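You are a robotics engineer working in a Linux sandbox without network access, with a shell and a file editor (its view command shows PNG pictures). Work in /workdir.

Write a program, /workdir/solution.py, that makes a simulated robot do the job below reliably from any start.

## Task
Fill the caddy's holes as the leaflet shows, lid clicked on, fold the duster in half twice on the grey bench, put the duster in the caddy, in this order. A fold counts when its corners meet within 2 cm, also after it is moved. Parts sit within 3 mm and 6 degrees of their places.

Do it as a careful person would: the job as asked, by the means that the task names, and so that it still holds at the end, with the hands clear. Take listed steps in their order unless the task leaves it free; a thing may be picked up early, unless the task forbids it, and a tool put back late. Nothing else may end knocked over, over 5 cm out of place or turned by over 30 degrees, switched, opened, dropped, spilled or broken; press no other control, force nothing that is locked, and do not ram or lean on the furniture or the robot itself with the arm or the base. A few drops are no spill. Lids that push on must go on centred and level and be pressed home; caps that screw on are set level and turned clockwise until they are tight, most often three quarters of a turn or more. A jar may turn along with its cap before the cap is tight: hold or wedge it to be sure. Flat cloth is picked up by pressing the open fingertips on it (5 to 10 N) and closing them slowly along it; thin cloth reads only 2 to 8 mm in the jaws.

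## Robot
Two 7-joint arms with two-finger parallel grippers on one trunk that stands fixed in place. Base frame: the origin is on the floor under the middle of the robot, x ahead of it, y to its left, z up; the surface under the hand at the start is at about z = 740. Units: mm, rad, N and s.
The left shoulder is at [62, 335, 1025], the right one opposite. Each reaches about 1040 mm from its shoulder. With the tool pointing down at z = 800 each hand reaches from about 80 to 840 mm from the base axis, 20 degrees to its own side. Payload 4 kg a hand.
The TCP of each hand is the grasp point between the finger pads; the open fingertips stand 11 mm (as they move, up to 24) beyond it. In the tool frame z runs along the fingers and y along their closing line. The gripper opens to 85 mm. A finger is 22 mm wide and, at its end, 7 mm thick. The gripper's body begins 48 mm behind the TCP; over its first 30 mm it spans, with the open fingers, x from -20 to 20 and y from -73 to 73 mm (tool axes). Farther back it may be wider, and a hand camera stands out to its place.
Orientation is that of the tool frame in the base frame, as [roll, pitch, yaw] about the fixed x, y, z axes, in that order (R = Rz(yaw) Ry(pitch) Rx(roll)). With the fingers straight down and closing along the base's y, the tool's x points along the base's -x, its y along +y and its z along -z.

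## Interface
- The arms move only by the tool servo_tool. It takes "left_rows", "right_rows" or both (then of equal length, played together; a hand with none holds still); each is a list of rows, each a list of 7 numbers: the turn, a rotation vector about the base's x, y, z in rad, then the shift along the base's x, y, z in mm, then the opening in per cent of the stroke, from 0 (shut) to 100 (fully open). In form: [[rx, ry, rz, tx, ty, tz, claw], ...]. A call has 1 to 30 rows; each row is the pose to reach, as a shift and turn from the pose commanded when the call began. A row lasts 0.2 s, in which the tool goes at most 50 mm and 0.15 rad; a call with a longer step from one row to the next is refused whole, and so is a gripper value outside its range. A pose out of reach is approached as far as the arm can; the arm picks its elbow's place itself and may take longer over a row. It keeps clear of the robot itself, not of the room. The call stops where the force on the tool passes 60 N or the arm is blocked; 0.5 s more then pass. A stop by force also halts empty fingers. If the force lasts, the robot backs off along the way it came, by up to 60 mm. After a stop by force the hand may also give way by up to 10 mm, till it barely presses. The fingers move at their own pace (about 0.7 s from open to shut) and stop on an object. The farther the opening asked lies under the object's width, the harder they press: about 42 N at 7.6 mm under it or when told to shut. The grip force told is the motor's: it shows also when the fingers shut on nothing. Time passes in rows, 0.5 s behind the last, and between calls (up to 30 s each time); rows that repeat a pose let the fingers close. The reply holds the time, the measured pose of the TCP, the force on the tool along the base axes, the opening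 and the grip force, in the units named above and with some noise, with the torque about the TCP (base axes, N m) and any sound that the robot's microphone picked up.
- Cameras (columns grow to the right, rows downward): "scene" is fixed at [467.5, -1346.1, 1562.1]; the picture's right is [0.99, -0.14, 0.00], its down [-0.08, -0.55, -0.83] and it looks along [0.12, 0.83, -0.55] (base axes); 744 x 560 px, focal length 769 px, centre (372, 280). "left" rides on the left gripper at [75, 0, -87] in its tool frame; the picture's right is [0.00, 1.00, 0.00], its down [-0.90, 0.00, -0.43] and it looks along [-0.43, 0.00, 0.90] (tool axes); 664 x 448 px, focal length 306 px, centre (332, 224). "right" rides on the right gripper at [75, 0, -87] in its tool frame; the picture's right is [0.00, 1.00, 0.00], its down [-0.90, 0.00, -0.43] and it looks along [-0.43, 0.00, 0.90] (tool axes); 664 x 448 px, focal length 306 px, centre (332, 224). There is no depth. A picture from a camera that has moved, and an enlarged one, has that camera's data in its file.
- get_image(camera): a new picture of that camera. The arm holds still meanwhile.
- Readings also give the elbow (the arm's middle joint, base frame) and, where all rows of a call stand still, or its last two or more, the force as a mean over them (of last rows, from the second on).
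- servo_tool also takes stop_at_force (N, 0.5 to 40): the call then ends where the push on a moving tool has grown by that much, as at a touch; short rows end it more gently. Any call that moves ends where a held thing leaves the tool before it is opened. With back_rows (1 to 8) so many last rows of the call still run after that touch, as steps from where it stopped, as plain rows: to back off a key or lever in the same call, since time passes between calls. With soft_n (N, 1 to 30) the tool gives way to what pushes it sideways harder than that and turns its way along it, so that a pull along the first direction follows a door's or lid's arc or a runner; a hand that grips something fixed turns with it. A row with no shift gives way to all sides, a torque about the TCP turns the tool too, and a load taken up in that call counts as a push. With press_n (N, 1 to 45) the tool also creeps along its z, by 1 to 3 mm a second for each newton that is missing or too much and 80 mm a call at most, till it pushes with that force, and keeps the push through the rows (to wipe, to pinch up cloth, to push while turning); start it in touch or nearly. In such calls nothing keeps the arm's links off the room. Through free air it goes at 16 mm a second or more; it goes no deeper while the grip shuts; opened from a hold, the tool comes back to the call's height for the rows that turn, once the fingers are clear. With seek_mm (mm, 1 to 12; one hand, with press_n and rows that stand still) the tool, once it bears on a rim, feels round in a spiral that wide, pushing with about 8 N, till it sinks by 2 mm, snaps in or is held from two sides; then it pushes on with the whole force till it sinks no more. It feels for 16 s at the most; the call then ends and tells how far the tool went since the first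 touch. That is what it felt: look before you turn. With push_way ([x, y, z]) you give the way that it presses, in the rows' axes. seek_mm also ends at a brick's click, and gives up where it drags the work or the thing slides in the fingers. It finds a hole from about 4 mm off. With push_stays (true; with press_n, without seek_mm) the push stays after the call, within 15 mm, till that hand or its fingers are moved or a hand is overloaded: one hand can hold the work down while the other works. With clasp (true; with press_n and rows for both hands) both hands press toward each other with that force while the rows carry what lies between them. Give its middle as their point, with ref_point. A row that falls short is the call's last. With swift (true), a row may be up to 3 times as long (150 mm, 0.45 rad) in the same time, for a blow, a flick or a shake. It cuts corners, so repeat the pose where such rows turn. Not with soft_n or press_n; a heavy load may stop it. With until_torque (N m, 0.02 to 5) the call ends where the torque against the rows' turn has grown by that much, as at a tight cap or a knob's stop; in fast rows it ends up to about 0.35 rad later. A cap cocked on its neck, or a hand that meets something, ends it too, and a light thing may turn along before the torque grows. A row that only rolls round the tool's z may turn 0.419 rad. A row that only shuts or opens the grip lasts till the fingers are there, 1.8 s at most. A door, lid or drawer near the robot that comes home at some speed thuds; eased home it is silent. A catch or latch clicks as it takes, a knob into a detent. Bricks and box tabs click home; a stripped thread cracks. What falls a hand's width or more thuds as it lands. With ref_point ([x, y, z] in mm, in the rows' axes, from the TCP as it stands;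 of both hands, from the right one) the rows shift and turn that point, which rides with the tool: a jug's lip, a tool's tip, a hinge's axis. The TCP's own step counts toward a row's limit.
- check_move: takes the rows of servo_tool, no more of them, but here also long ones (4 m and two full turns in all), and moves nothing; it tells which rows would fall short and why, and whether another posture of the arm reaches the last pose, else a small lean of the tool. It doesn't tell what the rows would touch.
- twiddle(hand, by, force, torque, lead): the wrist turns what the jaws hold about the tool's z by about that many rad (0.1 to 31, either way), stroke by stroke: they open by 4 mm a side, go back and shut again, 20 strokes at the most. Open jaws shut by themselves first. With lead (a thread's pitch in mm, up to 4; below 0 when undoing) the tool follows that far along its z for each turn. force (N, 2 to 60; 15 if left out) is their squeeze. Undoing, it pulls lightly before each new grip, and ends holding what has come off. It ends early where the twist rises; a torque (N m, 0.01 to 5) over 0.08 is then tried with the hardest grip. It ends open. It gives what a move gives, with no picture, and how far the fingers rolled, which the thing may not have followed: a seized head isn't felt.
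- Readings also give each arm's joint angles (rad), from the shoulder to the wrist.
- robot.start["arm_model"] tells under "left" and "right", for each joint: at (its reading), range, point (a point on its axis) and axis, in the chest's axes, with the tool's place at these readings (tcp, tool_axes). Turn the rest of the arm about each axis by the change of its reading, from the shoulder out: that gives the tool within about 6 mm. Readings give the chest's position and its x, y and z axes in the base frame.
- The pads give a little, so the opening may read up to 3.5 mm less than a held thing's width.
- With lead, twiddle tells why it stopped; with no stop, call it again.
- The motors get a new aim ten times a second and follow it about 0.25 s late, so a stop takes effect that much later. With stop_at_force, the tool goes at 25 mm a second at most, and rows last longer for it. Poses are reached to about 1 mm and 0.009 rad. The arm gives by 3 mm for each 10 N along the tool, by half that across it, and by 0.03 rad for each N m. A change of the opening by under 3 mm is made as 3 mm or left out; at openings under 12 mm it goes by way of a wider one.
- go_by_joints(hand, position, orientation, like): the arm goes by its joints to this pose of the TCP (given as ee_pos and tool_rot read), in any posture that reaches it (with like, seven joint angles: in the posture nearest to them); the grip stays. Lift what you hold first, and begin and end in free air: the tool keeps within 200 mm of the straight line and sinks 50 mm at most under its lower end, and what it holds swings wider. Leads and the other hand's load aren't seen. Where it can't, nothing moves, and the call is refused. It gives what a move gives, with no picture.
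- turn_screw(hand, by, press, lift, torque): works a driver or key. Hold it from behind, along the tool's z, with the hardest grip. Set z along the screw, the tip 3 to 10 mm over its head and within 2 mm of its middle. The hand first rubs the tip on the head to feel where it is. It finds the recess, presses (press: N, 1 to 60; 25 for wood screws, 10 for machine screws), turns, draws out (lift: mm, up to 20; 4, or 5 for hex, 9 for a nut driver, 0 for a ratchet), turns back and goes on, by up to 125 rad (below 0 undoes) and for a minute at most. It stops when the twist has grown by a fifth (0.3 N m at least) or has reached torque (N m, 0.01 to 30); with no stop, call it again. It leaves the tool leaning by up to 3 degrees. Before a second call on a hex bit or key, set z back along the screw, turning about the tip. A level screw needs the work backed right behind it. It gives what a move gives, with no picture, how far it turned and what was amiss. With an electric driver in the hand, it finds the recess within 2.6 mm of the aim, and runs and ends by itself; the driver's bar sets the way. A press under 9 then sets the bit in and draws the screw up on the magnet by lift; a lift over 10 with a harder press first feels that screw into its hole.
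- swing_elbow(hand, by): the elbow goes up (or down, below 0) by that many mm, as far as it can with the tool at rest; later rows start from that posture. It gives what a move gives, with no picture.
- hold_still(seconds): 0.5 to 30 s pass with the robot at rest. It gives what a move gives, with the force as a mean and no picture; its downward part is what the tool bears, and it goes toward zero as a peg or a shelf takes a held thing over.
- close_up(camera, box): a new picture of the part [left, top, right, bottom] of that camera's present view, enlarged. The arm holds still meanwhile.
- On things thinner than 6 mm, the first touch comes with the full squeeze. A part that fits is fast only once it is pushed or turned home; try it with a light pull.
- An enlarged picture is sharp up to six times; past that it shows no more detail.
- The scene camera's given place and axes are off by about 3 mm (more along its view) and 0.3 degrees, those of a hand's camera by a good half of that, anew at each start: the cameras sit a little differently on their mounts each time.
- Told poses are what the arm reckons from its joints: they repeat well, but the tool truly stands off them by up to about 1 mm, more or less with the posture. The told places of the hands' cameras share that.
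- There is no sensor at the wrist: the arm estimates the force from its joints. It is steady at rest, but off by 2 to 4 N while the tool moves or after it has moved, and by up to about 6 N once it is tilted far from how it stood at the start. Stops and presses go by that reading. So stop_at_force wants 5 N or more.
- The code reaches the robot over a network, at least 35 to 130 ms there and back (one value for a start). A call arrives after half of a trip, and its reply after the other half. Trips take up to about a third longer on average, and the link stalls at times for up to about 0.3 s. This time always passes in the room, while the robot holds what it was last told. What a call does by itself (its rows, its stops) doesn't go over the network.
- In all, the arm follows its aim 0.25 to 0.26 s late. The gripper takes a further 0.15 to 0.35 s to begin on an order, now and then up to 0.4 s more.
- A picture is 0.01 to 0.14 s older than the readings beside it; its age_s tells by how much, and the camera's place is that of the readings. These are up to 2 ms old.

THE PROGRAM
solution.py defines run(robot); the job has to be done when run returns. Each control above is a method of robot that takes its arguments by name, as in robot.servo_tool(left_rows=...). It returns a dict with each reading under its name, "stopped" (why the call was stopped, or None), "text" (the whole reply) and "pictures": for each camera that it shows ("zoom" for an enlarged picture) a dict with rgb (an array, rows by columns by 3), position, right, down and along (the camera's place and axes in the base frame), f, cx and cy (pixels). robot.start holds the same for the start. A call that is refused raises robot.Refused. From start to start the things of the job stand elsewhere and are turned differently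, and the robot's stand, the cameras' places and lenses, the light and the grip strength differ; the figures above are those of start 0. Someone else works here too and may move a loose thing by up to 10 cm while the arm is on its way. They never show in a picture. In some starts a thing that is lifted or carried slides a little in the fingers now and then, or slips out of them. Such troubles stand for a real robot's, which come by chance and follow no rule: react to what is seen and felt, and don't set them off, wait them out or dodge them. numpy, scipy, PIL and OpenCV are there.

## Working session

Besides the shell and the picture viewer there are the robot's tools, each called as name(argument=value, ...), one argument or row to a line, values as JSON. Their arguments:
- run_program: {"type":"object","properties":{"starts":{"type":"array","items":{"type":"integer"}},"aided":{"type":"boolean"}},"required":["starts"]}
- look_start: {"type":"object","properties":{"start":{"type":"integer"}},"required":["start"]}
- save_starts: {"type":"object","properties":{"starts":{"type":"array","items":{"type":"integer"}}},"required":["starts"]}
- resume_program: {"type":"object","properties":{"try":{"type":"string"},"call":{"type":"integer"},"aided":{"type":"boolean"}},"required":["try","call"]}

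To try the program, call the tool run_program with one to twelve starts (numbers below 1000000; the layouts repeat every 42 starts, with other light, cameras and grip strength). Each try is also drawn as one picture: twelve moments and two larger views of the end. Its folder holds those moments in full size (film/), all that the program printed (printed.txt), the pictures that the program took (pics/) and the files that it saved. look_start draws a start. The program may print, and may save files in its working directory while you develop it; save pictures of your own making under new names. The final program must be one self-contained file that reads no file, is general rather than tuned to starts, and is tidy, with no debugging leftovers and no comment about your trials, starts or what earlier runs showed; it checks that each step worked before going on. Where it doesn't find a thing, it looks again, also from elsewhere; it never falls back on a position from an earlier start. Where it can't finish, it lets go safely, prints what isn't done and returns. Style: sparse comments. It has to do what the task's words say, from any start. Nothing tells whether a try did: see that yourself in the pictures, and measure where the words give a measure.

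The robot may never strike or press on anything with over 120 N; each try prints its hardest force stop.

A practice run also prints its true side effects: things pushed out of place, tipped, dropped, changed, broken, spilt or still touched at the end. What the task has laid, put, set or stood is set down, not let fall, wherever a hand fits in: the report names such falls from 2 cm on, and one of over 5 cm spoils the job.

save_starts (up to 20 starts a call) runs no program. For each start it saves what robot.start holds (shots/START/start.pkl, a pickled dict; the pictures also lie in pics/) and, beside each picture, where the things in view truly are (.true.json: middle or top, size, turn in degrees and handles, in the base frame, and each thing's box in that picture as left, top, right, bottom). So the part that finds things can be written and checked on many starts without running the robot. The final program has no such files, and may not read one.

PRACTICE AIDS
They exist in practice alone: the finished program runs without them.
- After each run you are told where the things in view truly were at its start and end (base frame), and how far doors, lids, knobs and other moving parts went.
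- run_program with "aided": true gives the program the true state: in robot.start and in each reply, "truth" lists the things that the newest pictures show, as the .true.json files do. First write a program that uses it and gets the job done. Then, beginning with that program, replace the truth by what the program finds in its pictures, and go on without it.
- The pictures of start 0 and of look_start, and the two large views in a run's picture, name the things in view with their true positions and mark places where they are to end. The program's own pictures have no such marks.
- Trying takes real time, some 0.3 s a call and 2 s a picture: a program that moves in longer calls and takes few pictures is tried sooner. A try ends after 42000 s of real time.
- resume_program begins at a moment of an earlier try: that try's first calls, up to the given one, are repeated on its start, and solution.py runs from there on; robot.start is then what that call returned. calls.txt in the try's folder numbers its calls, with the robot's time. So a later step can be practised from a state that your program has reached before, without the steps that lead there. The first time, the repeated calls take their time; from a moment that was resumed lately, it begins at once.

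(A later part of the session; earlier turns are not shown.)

```bash
cd /workdir && cat src/g_brink.py src/h_duster.py
```

```text
PLATE_EDGE = 160.0
INSET = 14.0
OVERHANG = 16.0
DEPTH = 16.0
CORNER_OVERHANG = 26.0
CORNER_DEPTH = 26.0
QUARTER = np.array([0, 0, math.pi / 2])
FORWARD = np.array([1.0, 0.0])
Lane = collections.namedtuple("Lane", "cost y width tilt upright")


def rolled(axes, angle):
    """A tool orientation with its fingertips swung away from the robot."""
    return turn([0, -angle, 0]) @ axes


class Brink:
    """Work at the bench's front edge, where a finger gets under all layers of the cloth that stands out over it.

    A step is the forward shift and the height of the nearer fingertip from a hand's point, and the hand's tilt.
    """

    def __init__(self, hands):
        self.hands, self.place, self.rig = hands, hands.place, hands.rig
        bench = self.place.bench
        self.x = bench[0] - BENCH_HALF[0] + bench[1] * bench[2]
        self.upright, self.points, self.insets, self.misses = {}, {}, {}, 0
        self.wide, self.narrow = (cheapest(self.lanes(width)) for width in (CLOTH, HALF))
        self.lane = self.narrow

    def sight_rim(self, views):
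        """Takes the edge's exact place from the light rim along it."""
        xs, found = self.place.bench[0] - BENCH_HALF[0] + np.arange(-14, 20, 0.25), []
        for view in views:
            pixels = view.project(lattice(xs, np.arange(-200, 260, 10), [BENCH_Z]).reshape(len(xs), -1, 3))
            tones = sample(view.tones, pixels)[:, (sample(view.open, pixels) > 0.9).all(0)]
            if tones.shape[1] > 15:
                light = np.median(tones[..., 0] + tones[..., 2], 1)
                ridge = light[12:-12] - np.maximum(light[:-24], light[24:])
                found += [xs[12 + ridge.argmax()] - 3.5] * bool(ridge.max() > 0.08)
        if len(found) == len(views):
            self.x = np.mean(found)

    def pose(self, hand, step, width=2.0):
        forward, height, tilt = step
        if self.x < PLATE_EDGE + 85:  # the knuckle has to stay above the robot's plate
            floor = 35 * self.upright[hand][1, 2] ** 2 - 43.5
            tilt = min(tilt, max(0.4, (height - floor) / 50)) if width == STROKE else tilt
            height = max(height, floor + 50 * tilt)
        axes = rolled(self.upright[hand], tilt)
        tip = at(self.points[hand] + forward * FORWARD, BENCH_Z + height)
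        return tip + width / 2 * rolled(np.eye(3), tilt)[:, 0] - fingertip(width) * axes[:, 2], axes

    def effort(self, hand, point, upright, step):
        """The cost of a step for a hand that stands so at this point, and the balls that it fills."""
        self.points, self.upright = {hand: np.array(point)}, {hand: upright}
        pose = self.pose(hand, step)
        worst, balls = strain(hand, *pose), placed(hand_balls(70), *pose)
        return 50 * worst if worst > 1.1 else worst ** 4 + max(0, 15 - self.place.clearance(balls)) / 4, balls

    def lanes(self, width):
        """The places along the edge where both hands can take cloth of this width; cameras face inward where they fit."""
        for y, tilt in itertools.product(np.arange(-160, 241, 20), (0.5, 0.45, 0.4, 0.35)):
            room = self.place.room_on_bench(lattice(np.linspace(40, CLOTH - 10, 7), np.linspace(-width, width, 5) / 2) + [self.x, y]).min()
            cost = 12 * (0.5 - tilt) + abs(y) / 300 + (max(0, (35 if width == HALF else 15) - room) / 18) ** 2
            options = {hand: [] for hand in HANDS}
            for hand, wrist in itertools.product(HANDS, np.arange(-176, 600, 12)) if cost < 6 else ():
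                tip = y + (width / 2 - INSET) * SIDE[hand]
                if abs(tip - wrist * SIDE[hand]) < 200:
                    slant = math.asin((tip - wrist * SIDE[hand]) / (WRIST_TO_TCP + fingertip(2)))
                    upright = leaning(SIDE[hand] * math.copysign(math.pi / 2, 200 - width), (0, slant))
                    effort, balls = self.effort(hand, (self.x, tip), upright, (-7, 5, tilt))
                    options[hand] += [(effort + abs(slant) + 5 * slant ** 2, upright, balls)] * bool(effort < 4)
            for left, right in sorted(itertools.product(*options.values()), key=lambda pair: pair[0][0] + pair[1][0]):
                if gap(left[2], right[2]) > (14 if width == CLOTH else -5):
                    yield Lane(cost + left[0] + right[0], y, width, tilt, {"left": left[1], "right": right[1]})
                    break

    def splayed(self, span):
        """The upright stances in which the hands keep off each other with their fingertips so far apart."""
        return {hand: turn([-SIDE[hand] * max(0, 126 - span) / 500, 0, 0]) @ axes for hand, axes in self.lane.upright.items()}

    def pair_up(self, span=None):
        span = span or self.lane.width - 2 * INSET
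        self.upright = self.splayed(span)
        self.points = {hand: np.array([self.x, self.lane.y + span / 2 * SIDE[hand]]) for hand in HANDS}

    def go(self, *steps, width=0.0, speed=70):
        routes = {hand: [self.pose(hand, step, max(width, 2)) for step in steps] for hand in self.points}
        self.rig.reach(routes, dict.fromkeys(routes, width), speed)

    def easy(self, forward, height, tilt):
        """The step with the tilt nearest to this one that the arms reach with ease."""
        def cost(step):
            return abs(step[2] - tilt) + 2 * max(strain(hand, *self.pose(hand, step)) for hand in self.points) ** 6
        return min(((forward, height, other) for other in np.arange(-0.6, 0.61, 0.05)), key=cost)

    def face_to_face(self):
        """Brings the hands over the wide lane with their elbows out."""
        self.lane = self.wide
        self.pair_up()
        step = self.easy(40, 110, 0.2)
        self.hands.go({hand: (self.pose(hand, step)[0], tool_axes(-SIDE[hand])) for hand in HANDS}, 4)
        self.go(step, width=4, speed=185)
        for hand in HANDS:
            self.rig.unwind(hand, *self.pose(hand, step), plain_posture(hand, *self.pose(hand, step), 0.45))

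    @contextlib.contextmanager
    def side_by_side(self):
        """Has the hands over the narrow lane with their wrists bent backward, which lets them tilt both ways there."""
        rig, self.lane = self.rig, self.narrow
        apart = {hand: (at((430, 230 * SIDE[hand]), 960), leaning(SIDE[hand] * math.pi / 2, 0.15 * FORWARD)) for hand in HANDS}
        self.hands.go({hand: (pos, tool_axes(0.0)) for hand, (pos, _) in apart.items()}, 4)
        try:
            for hand, pose in apart.items():
                rig.unwind(hand, *pose, backhand_posture(hand, *pose, np.interp(self.x, (265, 365), (0.8, 0.55))))
            self.pair_up()
            self.go(self.easy(40, 110, 0.2), width=4, speed=185)
            yield
        finally:
            if rig.claw["left"] == 0:
                with contextlib.suppress(Failed):
                    self.pair_up()
                    self.go(self.easy(60, 120, 0.2), self.easy(200, 30, 0))
                rig.jaws(dict.fromkeys(HANDS, 40), 3)
            rig.follow({hand: [(at(rig.pos(hand), max(rig.pos(hand)[2], 860)), None), pose] for hand, pose in apart.items()})
            for (hand, (pos, _)), more in itertools.product(apart.items(), (0, 60, 120)):
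                if rig.joints(hand)[5] < 0:
                    with contextlib.suppress(Failed):
                        rig.unwind(hand, pos + [more, more * SIDE[hand], more], tool_axes(0.0))

    def draw(self, corners, inset, overhang, stretch=0.0):
        """Slides the cloth with the shut fingertips until these corners of it stand out over the edge."""
        rig, line = self.rig, corners["left"] - corners["right"]
        start = np.array([*np.mean(list(corners.values()), 0), wrap(bearing(line) - math.pi / 2), norm(line)])
        goal = np.array([self.x - overhang, self.lane.y, 0, np.clip(self.lane.width - 4, norm(line), norm(line) + stretch)])

        def poses(frame, height):
            spin, reach = turn(frame[2] * UP), frame[3] / 2 - 16
            return {hand: tip_pose(at(out_of(frame, (inset, reach * SIDE[hand])), BENCH_Z + height), spin @ rolled(axes, 0.15))
                    for hand, axes in self.splayed(2 * reach).items()}
        rig.reach({hand: [(at(rig.pos(hand), max(rig.pos(hand)[2], pos[2])), None), (pos, axes)]
                   for hand, (pos, axes) in poses(start, 45).items()}, dict.fromkeys(HANDS, 4))
        for height, speed in ((12, 80), (4, 14)):
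            rig.follow({hand: [pose] for hand, pose in poses(start, height).items()}, speed=speed)
        rig.jaws(dict.fromkeys(HANDS, 4), **LIGHT_PRESS)
        sunk = {hand: rig.pos(hand)[2] - pos[2] for hand, (pos, _) in poses(start, 4).items()}
        rows = [poses(start + t * (goal - start), 4) for t in [*eased(3 + int(norm((goal - start) * [1, 1, 250, 1]) / 9)), 1]]
        rig.play({hand: [(row[hand][0] + sunk[hand] * UP, row[hand][1], 4) for row in rows] for hand in HANDS}, **LIGHT_PRESS)
        self.hands.lift(HANDS, 40)

    def sight(self, hand, point, z, radius=70):
        return Outline([self.rig.peer(hand, at(point, z), radius)], point[:2], z, 300)

    def scoop(self, depth, path, tilt):
        """Raises the overhanging edge at the hands' points with the nearer fingers and shuts the others on it.

        The path gives the heights and the forward shifts of the place on the pads, so deep in the jaws, that meets the edge.
        """
        droop, rise = -path[0][0], path[0][-1]
        width = min(STROKE, (depth + droop + 4) / math.sin(tilt))
        forward, low = depth * math.sin(tilt), -depth * math.cos(tilt)
        self.go((forward - 22, 25, tilt), (forward - 14, low - droop / 2, tilt), (forward - 2, low - droop, tilt), width=width)
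        rows = [((forward + np.interp(h, *path), low + h, tilt), width, width) for h in np.linspace(-droop, rise, 12)]
        (forward, height, _), count = rows[-1][0], int(width / 3.3)
        for row in range(count + 3):
            asked, now = np.interp((row + 1, row - 0.5), (0, count), (width, 0))
            rows.append(((forward + max(0, 5 - now / 2), height + max(0, 3 - now / 4), tilt), max(now, 2), asked))
        for some in (rows[:12], rows[12:]):
            self.rig.play({hand: [(*self.pose(hand, step, now), asked) for step, now, asked in some] for hand in self.points})
        if max(map(self.rig.width, self.points)) > 8:
            self.rig.jaws(dict.fromkeys(self.points, 0), 4)
        note("scooped", list(map(self.rig.width, self.points)))
        if not all(0.5 < self.rig.width(hand) < 8 for hand in self.points):
            self.misses += 1
            self.go((forward + 6, height, tilt), width=30)
            self.go((-14, height - 10, tilt), (-20, height + 30, tilt), width=width)
            raise Failed("the duster's edge did not come into the jaws")
        self.misses = 0

    def overhang(self, outline, y):
        """The outermost point of the cloth in the way of a finger at y."""
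        return np.array([outline.points[np.abs(outline.points[:, 1] - y) < 9, 0].min(initial=self.x + 30), y])

    def end_corners(self, x):
        return dict(zip(HANDS, corners_of(np.array([x, self.lane.y, math.pi]), self.lane.width - 4)))

    def draw_back(self, inset, overhang=OVERHANG):
        """Slides overhanging cloth back onto the bench, pressing so far in from its edge."""
        self.draw({hand: corner[:2] for hand, corner in self.end_corners(self.x - overhang).items()}, inset, -35)

    def take_edge(self, corners, length, fold_side=None):
        """Draws two corners of the cloth out over the edge and takes them by their faces, keeping off the bulge of a fold."""
        self.insets = {hand: (40.0 if hand == fold_side else INSET + 2) + 5 * (self.misses % 3) for hand in HANDS}
        overhang = OVERHANG + (0, 5, 2)[self.misses % 3]
        try:
            for _ in range(2):
                self.draw(corners, 50, overhang, 35)
                cnote(self, "drawn")
                self.pair_up()
                self.go((-35, 25, self.lane.tilt), width=70, speed=120)
                for hand, corner in self.end_corners(self.x - overhang).items():
                    outline = self.sight(hand, corner, CLOTH_Z)
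                    corners[hand] = outline.corner(corner, 40)
                    self.points[hand] = self.overhang(outline, corners[hand][1] - self.insets[hand] * SIDE[hand])
                note("near", self.x, *self.points.values())
                if all(x < self.x - 9 for x, _ in self.points.values()) and norm(corners["left"] - corners["right"]) > self.lane.width - 16:
                    break
            else:
                raise Failed("the duster does not stand out flat over the edge")
            self.points = {hand: np.array([min(x, self.x - 11), y]) for hand, (x, y) in self.points.items()}
            span = self.points["left"][1] - self.points["right"][1]
            self.upright = self.splayed(span)
            self.scoop(DEPTH, ((-14, 0, 14, 18), (-2, 0, 1, 4)), self.lane.tilt)
        except Failed:
            self.draw_back(length - 60)
            raise
        self.pair_up(span)
        self.go((-5, 80, 0.3), (-20, 180, 0.05), (30, 155, 0), speed=90)
        self.hands.check_hold(HANDS)
        cnote(self, "high")

    def lay_on(self, length, leader):
        """Lays the held end of a strip on its other end, the leading hand's corner most exactly."""
        span, far = self.points["left"][1] - self.points["right"][1], np.array([self.x + length - 140, self.lane.y, 0])
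        corners = {hand: self.sight(hand, corner, CLOTH_Z, 90).corner(corner, 55) for hand, corner in zip(HANDS[::-1], corners_of(far, HALF))}
        note("far", *corners.values())
        side = corners[leader][1] - self.insets[leader] * SIDE[leader]
        self.points = {hand: np.array([corners[hand][0] - DEPTH - 11, side + (hand != leader) * span * SIDE[hand]]) for hand in HANDS}
        tilt = self.easy(25, 40, -0.6)[2]
        self.go(self.easy(-65, 110, -0.3), (-20, 55, tilt), (0, 20, tilt))
        dev_held(self.hands)
        self.hands.release(HANDS, FORWARD, DEPTH)

    def corner_stands(self, hand):
        """Where along the edge and how slanted a hand can take the corner of a packet, as (cost, hand, y, slant)."""
        for y, slant in lattice(self.narrow.y + np.arange(-160, 161, 20), np.arange(-4, 5) / 10):
            room = self.place.room_on_bench(lattice(self.x + np.array([135, 180]), [y])).min()
            effort = self.effort(hand, (self.x, y), leaning(-SIDE[hand] * math.pi / 2, (0, slant)), (10, 32, 0.5))[0]
            yield 2 * effort + 8 * abs(slant) + abs(y - self.narrow.y) / 200 + max(0, 130 - room) / 8, hand, y, slant

    def present(self, corner, y):
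        """Turns the packet under the open fingertips until this corner of it stands out over the edge."""
        rig, hands = self.rig, self.hands
        start = ahead(corner, -92)
        goal = np.array([self.x - CORNER_OVERHANG + 92, y, start[2] + wrap(math.pi - start[2])])
        hands.opening = STROKE
        plan = cheapest([hands.plan({hand: start + QUARTER}, {hand: goal + QUARTER}) for hand in HANDS])[1]
< truncated lines 249-348 >
...** 2)
            for hands, flip in ((HANDS[::-1], 0), (HANDS, math.pi)):
                yaw = wrap(start[2] + flip)
                spots = {hand: corner_spot(tip, start[2]) for hand, tip in zip(hands, (first, second))}
                if abs(yaw) < 1.9:
                    yield Pass(cost + 0.1 * yaw ** 2, spots, at(start, yaw), ahead(self.square, HALF - 65))

    def choose(self, passes, weight=0.25):
        """The cheapest of these passes that the hands can make, with its plan in place of its spots."""
        best = Pass(math.inf, None, None, None)
        for one in sorted(passes, key=lambda one: one.cost):
            if one.cost < best.cost:
                effort, plan = self.hands.plan(one.spots, {hand: moved(spot, one.start, one.goal) for hand, spot in one.spots.items()})
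                balks = sum(norm(one.spots[hand][:2] - spot[:2]) < 45 for hand, spot in self.balked if hand in one.spots)
                best = cheapest([best, one._replace(cost=one.cost + weight * effort + balks, spots=plan)])
        return best

    def take(self, chosen, slack):
        """Pinches the duster up, drawing the hands together by slack."""
        hands, plan = self.hands, chosen.spots
        if plan is None:
            raise Failed("no hand gets at the duster")
        note("PASS", "".join(h[0] for h in plan), chosen.cost, 0, [tipinfo(self.rig, s[0]) for s in plan.values()], "|", chosen.start, chosen.goal)
        self.tried = self.tried[-4:] + [spot[:2] for spot, _ in plan.values()]
        self.balked += [(hand, spot) for hand, (spot, _) in plan.items()]
        hands.go({**PARK, **hands.over(plan, 70)}, hands.opening)
        middle = np.mean([spot[:2] for spot, _ in plan.values()], 0)
        hands.pinch(plan, {hand: slack * unit(middle - spot[:2]) for hand, (spot, _) in plan.items()})
        cnote(self, "lifted")
        self.balked = []
        self.hold = {hand: moved(at(hands.tip(hand), spot[2]), chosen.start, np.zeros(3)) for hand, (spot, _) in plan.items()}

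    def stops(self, frame, *steps):
        """The stops for the held edge at these distances ahead of a frame and heights."""
        return [(height, {hand: moved(spot, np.zeros(3), ahead(frame, by)) for hand, spot in self.hold.items()}) for by, height in steps]

    def hoist(self, start, goal, first=1.0):
        """Lifts the held cloth clear and brings it to the goal, turning it nearer to there where room is short."""
        top, shares = self.length + 35, ((0, first), (0.25, 1), (0.5, 1), (0.75, 1), (1, 1))
        turns = [start + at(shift, 0) for shift in ((0, 0), (goal - start) / 2, self.square - start, goal - start)]
        self.hands.sweep([[self.stops(one + t * (goal - one), (0, share * top))[0] for t, share in shares] for one in turns])

    def trails(self, edge, span):
        """Lists of stops that lay the held edge down, with the hands so far apart, or else aside and closer."""
        line = self.hold["left"][:2] - self.hold["right"][:2]
        steps = (-self.length - DRAG, self.length + 8), (-0.86 * self.length - 0.3 * DRAG, 0.86 * self.length), (-22, 45), (0, 32)
        for width, aside in itertools.product((span, min(span, 260), min(span, 200)), (0, 40, -40)):
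            wider = turn(edge[2] * UP) @ at((width - norm(line)) / 2 * unit(line), 0)
            yield [(height, {hand: spot + SIDE[hand] * wider for hand, spot in spots.items()})
                   for height, spots in self.stops(edge + [0, aside, 0], *steps)]

    def lay_out(self, outline):
        """Takes the duster up by its likeliest corners, takes up the slack between them and trails it onto the bench."""
        hands = self.hands
        hands.opening, self.length = OPENING, CLOTH - OPENING - 8
        chosen = self.choose(self.edge_passes(outline))
        self.tangles = self.tangles + 1 if outline.area < 0.42 * CLOTH ** 2 else 0
        if chosen.cost > 18 or self.tangles % 6 == 5:
            return self.fetch(outline)
        self.take(chosen, 6)
        self.released = []
        self.hoist(at((chosen.start[:2] + self.middle) / 2, chosen.start[2]), ahead(chosen.goal, -self.length - DRAG), 0.6)
        span = hands.stretch(380)
        note("span", span)
        hands.sweep(self.trails(chosen.goal, span), 100)
        self.set_down(chosen.goal)

    def set_down(self, edge):
        self.middle, self.tried = self.square[:2], []
        self.released = [self.hands.tip(hand)[:2] for hand in self.hold]
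        self.hands.release(self.hold, way(edge[2]), 10)

    def corner_passes(self, outline):
        for tip, hand, edge, side in itertools.product(outline.tips(), HANDS, (-1, 1), (-1, 1)):
            swing = wrap(self.square[2] + side * math.pi / 2 - tip.outward)
            goal = ahead(at(self.square, tip.outward + swing), HALF - 10)
            cost = self.doubt(tip) + 0.1 * swing ** 2 + max(0, 50 - self.place.room_on_bench(ahead(goal, -380))) / 40
            yield Pass(cost, {hand: corner_spot(tip, tip.outward + edge)}, at(tip.point - 42 * way(tip.outward), tip.outward), goal)

    def fetch(self, outline):
        """Lifts the duster by one corner and trails it to where both hands get at it."""
        self.hands.opening, self.length = OPENING, 380.0
        chosen = self.choose(self.corner_passes(outline))
        self.take(chosen, 0)
        self.hoist(at((chosen.start[:2] + self.middle) / 2, chosen.start[2]), ahead(chosen.goal, -330))
        self.hands.sweep([self.stops(chosen.goal, (-320, 340), (-22, 45), (0, 32))], 100)
        self.set_down(chosen.goal)

    def near_corners(self, outline):
        """The corners of an edge that lies straight and flat along the bench's front, if there is one."""
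        for left, right in itertools.permutations(outline.tips(), 2):
            line = left.point - right.point
            skew = abs(wrap(left.outward - bearing(line) - math.pi / 4)) + abs(wrap(right.outward - bearing(line) - 3 * math.pi / 4))
            if abs(wrap(bearing(line) - math.pi / 2)) < 0.35 and -34 < norm(line) - CLOTH < 11 and skew < 0.6:
                note("near edge", norm(line), left.doubt, right.doubt, skew, tipinfo(self.rig, left.point), tipinfo(self.rig, right.point))
                if max(left.doubt, right.doubt) < 2.2 and norm((left.point + right.point) / 2 - ahead(self.square, -HALF)[:2]) < 120:
                    return {"left": left.point, "right": right.point}
        return None

    def side_edges(self):
        """Places for the open edge of the doubled duster that leave one end of it to the bench's front, with their costs."""
        brink = self.brink
        for back, aside, yaw, side, flip in itertools.product((15, 60), (-60, 0, 60, 120), (-0.25, 0, 0.25), (1, -1), (1, -1)):
            strip = ahead(np.array([brink.x + back + 100 * abs(yaw), brink.narrow.y + aside, yaw]), HALF)
            edge = ahead(strip + [0, 0, side * math.pi / 2], HALF / 2)
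            held = at(edge, yaw + flip * side * math.pi / 2)
            room = self.place.room_on_bench(out_of(edge, lattice(np.linspace(-HALF, 65, 4), np.linspace(-HALF, HALF, 5)))).min()
            cost = back / 200 + abs(aside) / 200 + 3 * abs(yaw) + (max(0, 14 - room) / 14) ** 2
            for height, spots in self.stops(held, (55 * flip, self.length + 10), (-190 * flip, 180), (0, 20)) if cost < 4 else ():
                poses = {hand: carrying(hand, spot, height) for hand, spot in spots.items()}
                cost += sum(effort / 2 + max(0, 10 - self.place.clearance(posed_arm(hand, *pose, 26))) / 4 for hand, (effort, pose) in poses.items())
            yield cost + 9 * (room < -14), edge, held, flip

    def fold(self, corners):
        """Hangs the duster by its near corners, trails the lower half onto the bench and lays the held corners on the others."""
        hands, brink = self.hands, self.brink
        brink.face_to_face()
        self.middle, self.released = np.array([brink.x + 130, brink.wide.y]), []
        brink.take_edge(corners, 200)
        start, self.length = at((hands.tip("left") + hands.tip("right")) / 2, 0), CLOTH - DEPTH
        self.hold = {hand: np.array([0, hands.span() / 2, -math.pi / 2]) * SIDE[hand] for hand in HANDS}
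        cost, edge, held, flip = cheapest(self.side_edges())
        note("X fold", cost, edge, flip)
        self.hoist(ahead(start, 60), ahead(held, 55 * flip))
        cnote(self, "hang")
        steps = (55, self.length + 10), (25, self.length - 40), (-130, 200), (-182, 180), (-170, 132)
        hands.sweep([self.stops(held, *[(by * flip, height) for by, height in steps])], 90)
        self.middle, forward = ahead(edge, -HALF / 2)[:2], way(edge[2])
        cnote(self, "trailed")
        ends = [brink.sight(hand, corner, CLOTH_Z, 90).corner(corner, 60) for hand, corner in zip(HANDS[::-flip], corners_of(edge, CLOTH))]
        note("far", *ends, norm(ends[1] - ends[0]))
        held = at(np.mean(ends, 0), held[2] + wrap(bearing(ends[1] - ends[0]) - math.pi / 2 - edge[2]))
        steps = (-105, 108), (-55, 58), (-DEPTH - 3, 9)
        hands.sweep([self.stops(held, *[(by * flip, height) for by, height in steps])], 70, -0.3 * forward)
        self.folds, self.open_side = 1, "left" if forward[1] > 0 else "right"
        dev_held(hands)
        hands.release(HANDS, forward, DEPTH)

    def fold_again(self, corners, length):
        with self.brink.side_by_side():
            self.middle = np.array([self.brink.x + 110, self.brink.narrow.y])
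            self.brink.take_edge(corners, length, OTHER[self.open_side])
            self.brink.lay_on(length, self.open_side)
            self.folds, self.open_way = 2, SIDE[self.open_side] * math.pi / 4

    def tray_routes(self, stands):
        """Ways to trail the hanging packet over a wall into the tray, as (cost, stand, direction, poses)."""
        tray = out_of(self.place.caddy, TRAY_MIDDLE)
        steps = [(-190, 270, 0), (-190, 228, 0), (-140, 200, 0), (-60, 125, -0.1), (35, 50, -0.3), (102 - CORNER_DEPTH, 18, -0.4)]
        for stand, quarter, face in itertools.product(stands, (0.5, 1.5, 2.5, 3.5), (0, math.pi)):
            cost, hand, _, slant = stand
            upright = turn(face * UP) @ leaning(-SIDE[hand] * math.pi / 2, (0, slant))
            yaw, poses = self.place.caddy[2] + quarter * math.pi / 2, []
            for forward, height, wanted in steps:
                tip, options = at(tray + forward * way(yaw), CADDY_FLOOR + height), []
                for tilt in np.arange(-0.5, 0.51, 0.1):
                    axes = turn(yaw * UP) @ rolled(upright, tilt)
                    pos = tip - fingertip(2) * axes[:, 2]
                    effort = max(strain(hand, pos + at(more * way(yaw), more), axes) for more in (0, 35))
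                    options.append((abs(tilt - wanted) + 2 * effort ** 6, pos, axes))
                more, *pose = cheapest(options)
                cost += more / 2 + max(0, 12 - self.place.clearance(posed_arm(hand, *pose, 26))) / 3
                poses.append(tuple(pose))
            hem = out_of(at(tray, yaw), lattice((-210,), (-80, 0, 80), (TRAY_TOP + 10, TRAY_TOP + 150)))
            cost += max(0, 15 - self.place.leaflet_distance(hem).min()) / 5
            yield cost + 4.5 * (face == 0) + 3 * (quarter < 2), stand, way(yaw), poses

    def stow(self, corner):
        """Takes the folded duster by its open corner and lays it in the tray."""
        place, brink, rig = self.place, self.brink, self.rig
        place.seek_caddy()
        cost, stand, direction, poses = cheapest(self.tray_routes([cheapest(brink.corner_stands(hand)) for hand in HANDS]))
        _, hand, y, slant = stand
        note("X stow", cost, hand, slant, direction, poses[0][1][:2, 1] @ direction, y, stand[0], wrap(bearing(direction) - place.caddy[2]))
        brink.present(corner, y)
        self.middle, self.open_way = np.array([brink.x + 80, y]), math.pi
        cnote(self, "drawn")
        brink.take_corner(hand, y, slant)
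        self.folds = 0
        cnote(self, "hang")
        zoom_scene(rig, self.hands.tip(hand) - 90 * UP, 130)
        below = (self.hands.tip(hand) + lattice((0,), (-50, 0, 50), (-170, -110, -50)) - rig.pos(hand)) @ rig.axes(hand)
        for _ in range(3):
            place.travel(hand, *poses[0], load=np.c_[below, np.full(len(below), 25)])
            planned = place.caddy
            if not place.find_caddy([place.picture(hand)]):
                place.find_caddy([place.picture("scene")])
            if norm((place.caddy - planned)[:2]) < 6:
                break
            direction, poses = cheapest(self.tray_routes([stand]))[2:]
        self.middle = out_of(place.caddy, TRAY_MIDDLE)
        rig.follow({hand: poses[1:]}, speed=70)
        zoom_scene(rig, at(self.middle, 760), 130)
        self.hands.release([hand], direction, CORNER_DEPTH - 10, 10)
        self.folds, self.open_way = 2, bearing(direction)
        place.unwind(hand)

    def advance(self):
        """Looks at the duster and takes it one step on, or back if the last one went wrong; tells whether it is put away."""
        wide, close = self.look()
        frame, size = close.box(0.0)
        in_tray = self.place.ground(frame) != BENCH_Z
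        if self.folds == 0 and not in_tray:
            corners = self.near_corners(wide) if self.scoops < 3 else None
            self.scoops = self.scoops + 1 if corners else 0
            dev_neat(self, close, frame, size, bool(corners))
            self.fold(corners) if corners else self.lay_out(wide)
        elif not self.is_neat(close, frame, size):
            closed = [(-1, -1), (1, -1), (-1, 1)][:self.folds + 1]
            self.tried = 2 * [out_of(frame, size / 2 * (u, v * SIDE[self.open_side])) for u, v in closed] * (not in_tray)
            self.folds = 0
            (self.fetch if in_tray else self.lay_out)(wide)
        elif self.folds == 1:
            near = corners_of(ahead(frame + [0, 0, math.pi], size[0] / 2), size[1])
            self.fold_again({hand: close.corner(corner, 60) for hand, corner in zip(HANDS, near)}, size[0])
        elif not in_tray:
            corner = ahead(at(frame, self.open_way + wrap(frame[2] + math.pi / 4 - self.open_way, math.pi / 2)), norm(size) / 2)
            self.stow(at(close.corner(corner, 40), corner[2]))
        else:
            return True
        return False

    def is_neat(self, outline, frame, size):
        """Whether the duster has the shape that it should have after its folds."""
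        wanted = np.array([(CLOTH, CLOTH), (CLOTH, HALF), (HALF, HALF)][self.folds])
        return dev_neat(self, outline, frame, size, np.abs(size - wanted - 2).max() < 16 and outline.area > 0.955 * size.prod())

    def put_away(self):
        for _ in range(40):
            try:
                if self.advance():
                    return
            except Failed as trouble:
                print(f"{trouble}; trying again")
                dev_trouble(self, trouble)
                self.hands.let_go(self.square[:2])
        raise Failed("the duster could not be folded and put away")
```

```bash
cd /workdir && sed -n 245,278p src/g_brink.py && sed -n 1,75p src/h_duster.py && cat tmp/v1.py tmp/ins.py && ls tmp/*.pkl
```

```text
        start = ahead(corner, -92)
        goal = np.array([self.x - CORNER_OVERHANG + 92, y, start[2] + wrap(math.pi - start[2])])
        hands.opening = STROKE
        plan = cheapest([hands.plan({hand: start + QUARTER}, {hand: goal + QUARTER}) for hand in HANDS])[1]
        if plan is None:
            raise Failed("no hand gets at the duster")
        (hand, (spot, axes)), = plan.items()
        hands.go({**PARK, **hands.over(plan, 70)}, STROKE)
        hands.touch(plan, 4, LIGHT_PRESS)
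        offset, turned = rig.pos(hand) - at(start, 0), goal + [45, 0, 0]
        rows = [start + t * (turned - start) for t in eased(30)] + [turned + t * (goal - turned) for t in [*eased(8), 1]]
        spins = [turn((row[2] - start[2]) * UP) for row in rows]
        rig.play({hand: [(at(row, 0) + spin @ offset, spin @ axes, STROKE) for row, spin in zip(rows, spins)]}, **LIGHT_PRESS)
        hands.lift([hand], 120)

    def take_corner(self, hand, y, slant):
        """Takes the overhanging corner of the packet, all layers of it, and lifts it until the packet hangs."""
        self.upright = {hand: leaning(-SIDE[hand] * math.pi / 2, (0, slant))}
        self.points = {hand: np.array([self.x - CORNER_OVERHANG, y])}
        high = self.pose(hand, (30, 150, 0.5), STROKE)
        self.place.park(OTHER[hand])
        self.rig.unwind(hand, *high, plain_posture(hand, *high, 0.3))
        self.go((-15, 35, 0.5), width=STROKE, speed=120)
        outline = self.sight(hand, self.points[hand] + 20 * FORWARD, CLOTH_Z + 1, 90)
        near = outline.points[np.linalg.norm(outline.points - self.points[hand], axis=1) < 60]
        if abs(near[:, 0].min(initial=self.x) - self.x + CORNER_OVERHANG) > 12:
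            raise Failed("the duster does not stand out over the edge")
        self.points[hand] = np.array([near[:, 0].min(), ((near @ [-1, 1]).max() - (near @ [-1, -1]).max()) / 2])
        note("corner", self.x, self.points[hand])
        self.scoop(CORNER_DEPTH, ((-16, 0, 20, 36), (-2, 0, 2, 9)), 0.5)
        dev_held(self.hands)
        self.points[hand][0] = self.x
        self.go((15, 80, 0.3), self.easy(70, 170, 0.1), self.easy(110, 270, 0), speed=90)
        self.hands.check_hold([hand])
DRAG = 65.0
OPENING = 62.0
Pass = collections.namedtuple("Pass", "cost spots start goal")


class Duster:
    """Spreads the duster, folds it and puts it away. An edge is a frame whose yaw points off the cloth."""

    def __init__(self, place):
        self.place, self.rig, self.hands = place, place.rig, Hands(place)
        self.middle = place.heap.mean(0) if len(place.heap) else place.bench[:2] - [150, 0]
        place.heap = place.heap[:0]
        self.folds = self.scoops = self.tangles = 0
        self.tried, self.released, self.balked = [], [], []
        self.hold, self.length, self.open_side, self.open_way = {}, CLOTH, "left", 0.0
        self.brink = Brink(self.hands)
        self.square = np.array([max(self.brink.x + 30, 290) + HALF, self.brink.wide.y, 0.0])

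    def lookout(self, hand, point):
        options = []
        for back, height in itertools.product(np.arange(-120, 500, 40), (440, 380)):
            camera = at(point + [-30, 170 * SIDE[hand]], BENCH_Z + height)
            camera[:2] -= back * unit((camera - SHOULDER[hand])[:2])
            sight = unit(at(point, BENCH_Z) - camera)
            axes = turn(np.cross(-UP, sight)) @ tool_axes(bearing(camera - SHOULDER[hand]) / 2, 0.2)
            pos = camera - axes @ CAMERA_AT
            options.append((abs(back) / 100 - height / 100 + 30 * max(strain(hand, pos, axes) - 0.7, 0), pos, axes))
        return cheapest(options)[1:]

    def seek(self):
        place = self.place
        for middle in [place.bench[:2] + [x, y] for x in (-200, 20) for y in (0, 380, -380)]:
            with contextlib.suppress(Failed):
                return Outline([place.overlook(middle)], middle)
        raise Failed("the duster was not found")

    def look(self):
        """The duster's outline in two wide views and in two close ones."""
        for _ in range(3):
            aim = self.middle
            self.hands.go({hand: self.lookout(hand, aim) for hand in HANDS}, STROKE)
            try:
                outline = Outline([self.place.picture(hand) for hand in HANDS], aim)
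            except Failed:
                outline = self.seek()
            self.middle = outline.middle
            if outline.whole and norm(outline.middle - aim) < 70 or norm(outline.middle - aim) < 20:
                break
        self.brink.sight_rim(outline.views)
        radius = np.linalg.norm(outline.points - self.middle, axis=1).max() + 15
        z = self.place.ground(self.middle) + CLOTH_Z - BENCH_Z
        close = Outline([self.rig.peer(hand, at(self.middle, z), radius) for hand in HANDS], self.middle, z)
        cnote(self, "LOOK %d area %.2f" % (self.folds, close.area / CLOTH ** 2))
        return outline, close

    def doubt(self, tip):
        return tip.doubt + 0.7 * sum(norm(tip.point - spot) < 55 for spot in self.tried)

    def edge_passes(self, outline):
        """Ways to take the duster by what may be neighbouring corners and lay it out."""
        for first, second in itertools.permutations(outline.tips(), 2):
            chord = norm(second.point - first.point)
            start = at((first.point + second.point) / 2, bearing(second.point - first.point) - math.pi / 2)
            beyond = into(start, outline.points)[0]
            if chord < 160 or beyond.max() > 30 - beyond.min():
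                continue
            skew = abs(wrap(first.outward - start[2] + math.pi / 4)) + abs(wrap(second.outward - start[2] - math.pi / 4))
            again = sum(any(norm(tip.point - spot) < 80 for spot in self.released) for tip in (first, second))
            cost = self.doubt(first) + self.doubt(second) + 0.4 * skew + max(0, 280 - chord) / 22 + beyond.max() / 50
            cost += 4 * (chord > CLOTH + 15) + 7 * (again == 2) + 2.5 * again * (outline.area > 0.52 * CLOTH ** 2)
            for hands, flip in ((HANDS[::-1], 0), (HANDS, math.pi)):
                yaw = wrap(start[2] + flip)
                spots = {hand: corner_spot(tip, start[2]) for hand, tip in zip(hands, (first, second))}
                if abs(yaw) < 1.9:
                    yield Pass(cost + 0.1 * yaw ** 2, spots, at(start, yaw), ahead(self.square, HALF - 65))
import sys; sys.path.insert(0,'/workdir/tmp')
from ins import *
def rect(e,k=4,lo=-20,hi=60):
    run,n,st,p,fr,size,g=e; v=runview(run,n)
    su,sv=np.sign(into(fr,p)); K=out_of(fr,size/2*(su,sv)); U=-su*way(fr[2]); V=-sv*across(way(fr[2]))
    s=np.arange(lo,hi,1/k); z=CLOTH_Z+6*(st==3)
    P=at(K,z)+s[None,:,None]*at(U,0)+s[:,None,None]*at(V,0); px=v.project(P).astype(np.float32)
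    kk=np.array([t for t in v.state['truth'] if t['name']=='duster'][0]['own_corners']); kk=kk[np.linalg.norm(kk[:,:2]-K,axis=1)<80]
    q=v.on_level(v.project(kk),z)[:,:2]-K
    return v,px,np.c_[q@U,q@V],kk
if __name__=='__main__':
  ims=[]
  for e in inspects('07[79]')[:]:
    if e[2]==1 and e[6]<14: continue
    v,px,q,kk=rect(e)
    g=cv2.remap(v.log[...,:2].mean(2),px,None,cv2.INTER_LINEAR)
    sm=cv2.GaussianBlur(g,(0,0),0.7); gx,gy=(cv2.Sobel(sm,cv2.CV_32F,i,1-i,scale=.125) for i in (1,0))
    xx,xy,yy=(cv2.GaussianBlur(a,(0,0),3) for a in (gx*gx,gx*gy,gy*gy)); d=np.hypot(xx-yy,2*xy); l1,l2=(xx+yy+d)/2,(xx+yy-d)/2
    s=np.sqrt(l1)-np.sqrt(np.maximum(l2,0)); n=np.median(np.sqrt(l2[160:,160:]))
    im=np.repeat(np.clip(s/n*60,0,255).astype(np.uint8)[...,None],3,2)
    for a in q: cv2.circle(im,tuple(((a+20)*4).astype(int).tolist()),2,(255,0,0),-1)
    cv2.putText(im,'%s %d g%d'%(e[0][-2:],e[1],e[6]),(4,20),0,.6,(255,0,255),2); ims.append(im)
  sheet(ims,6,260)
import sys; sys.path.insert(0,'/workdir/dev')
from env import *
import re
def inspects(pat):
    out=[]
    for f in sorted(glob.glob('/workdir/runs/%s_start*/notes.txt'%pat)):
        run=f.split('/')[-2]
        for l in open(f):
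            m=re.match(r'\[(\d+) .*INSPECT (\d) \[(.*?)\] \[(.*?)\] \[(.*?)\] ([\d.]+)',l)
            if m: out.append((run,int(m[1]),int(m[2]),*[np.array(m[k].split(),float) for k in (3,4,5)],float(m[6])))
    return out
def crop(e,mark=True):
    run,n,st,p,fr,size,g=e
    v=runview(run,n); im=v.rgb.copy(); k=np.array([t for t in v.state['truth'] if t['name']=='duster'][0]['own_corners'])
    if mark:
        for q,c in zip(v.project(k),k):
            cv2.circle(im,tuple(q.astype(int).tolist()),3,(255,0,0),-1); cv2.putText(im,'%d'%(c[2]-740-6*(st==3)),tuple((q+5).astype(int).tolist()),0,0.6,(0,0,255),1)
    h=im.shape[0]; im=np.ascontiguousarray(im[:,(im.shape[1]-h)//2:][:,:h])
    cv2.putText(im,'%s %d st%d gap%d'%(run.replace('_start',' '),n,st,g),(4,22),0,0.8,(255,0,255),2); return im
if __name__=='__main__':
    ev=[e for e in inspects(sys.argv[1]) if str(e[2]) in sys.argv[2]]
    a=int(sys.argv[3]) if len(sys.argv)>3 else 0
    print(len(ev)); sheet([crop(e) for e in ev[a:a+15]],5,320)
tmp/holds.pkl
tmp/layouts.pkl
tmp/s2.pkl
tmp/slides.pkl
tmp/tips18.pkl
```

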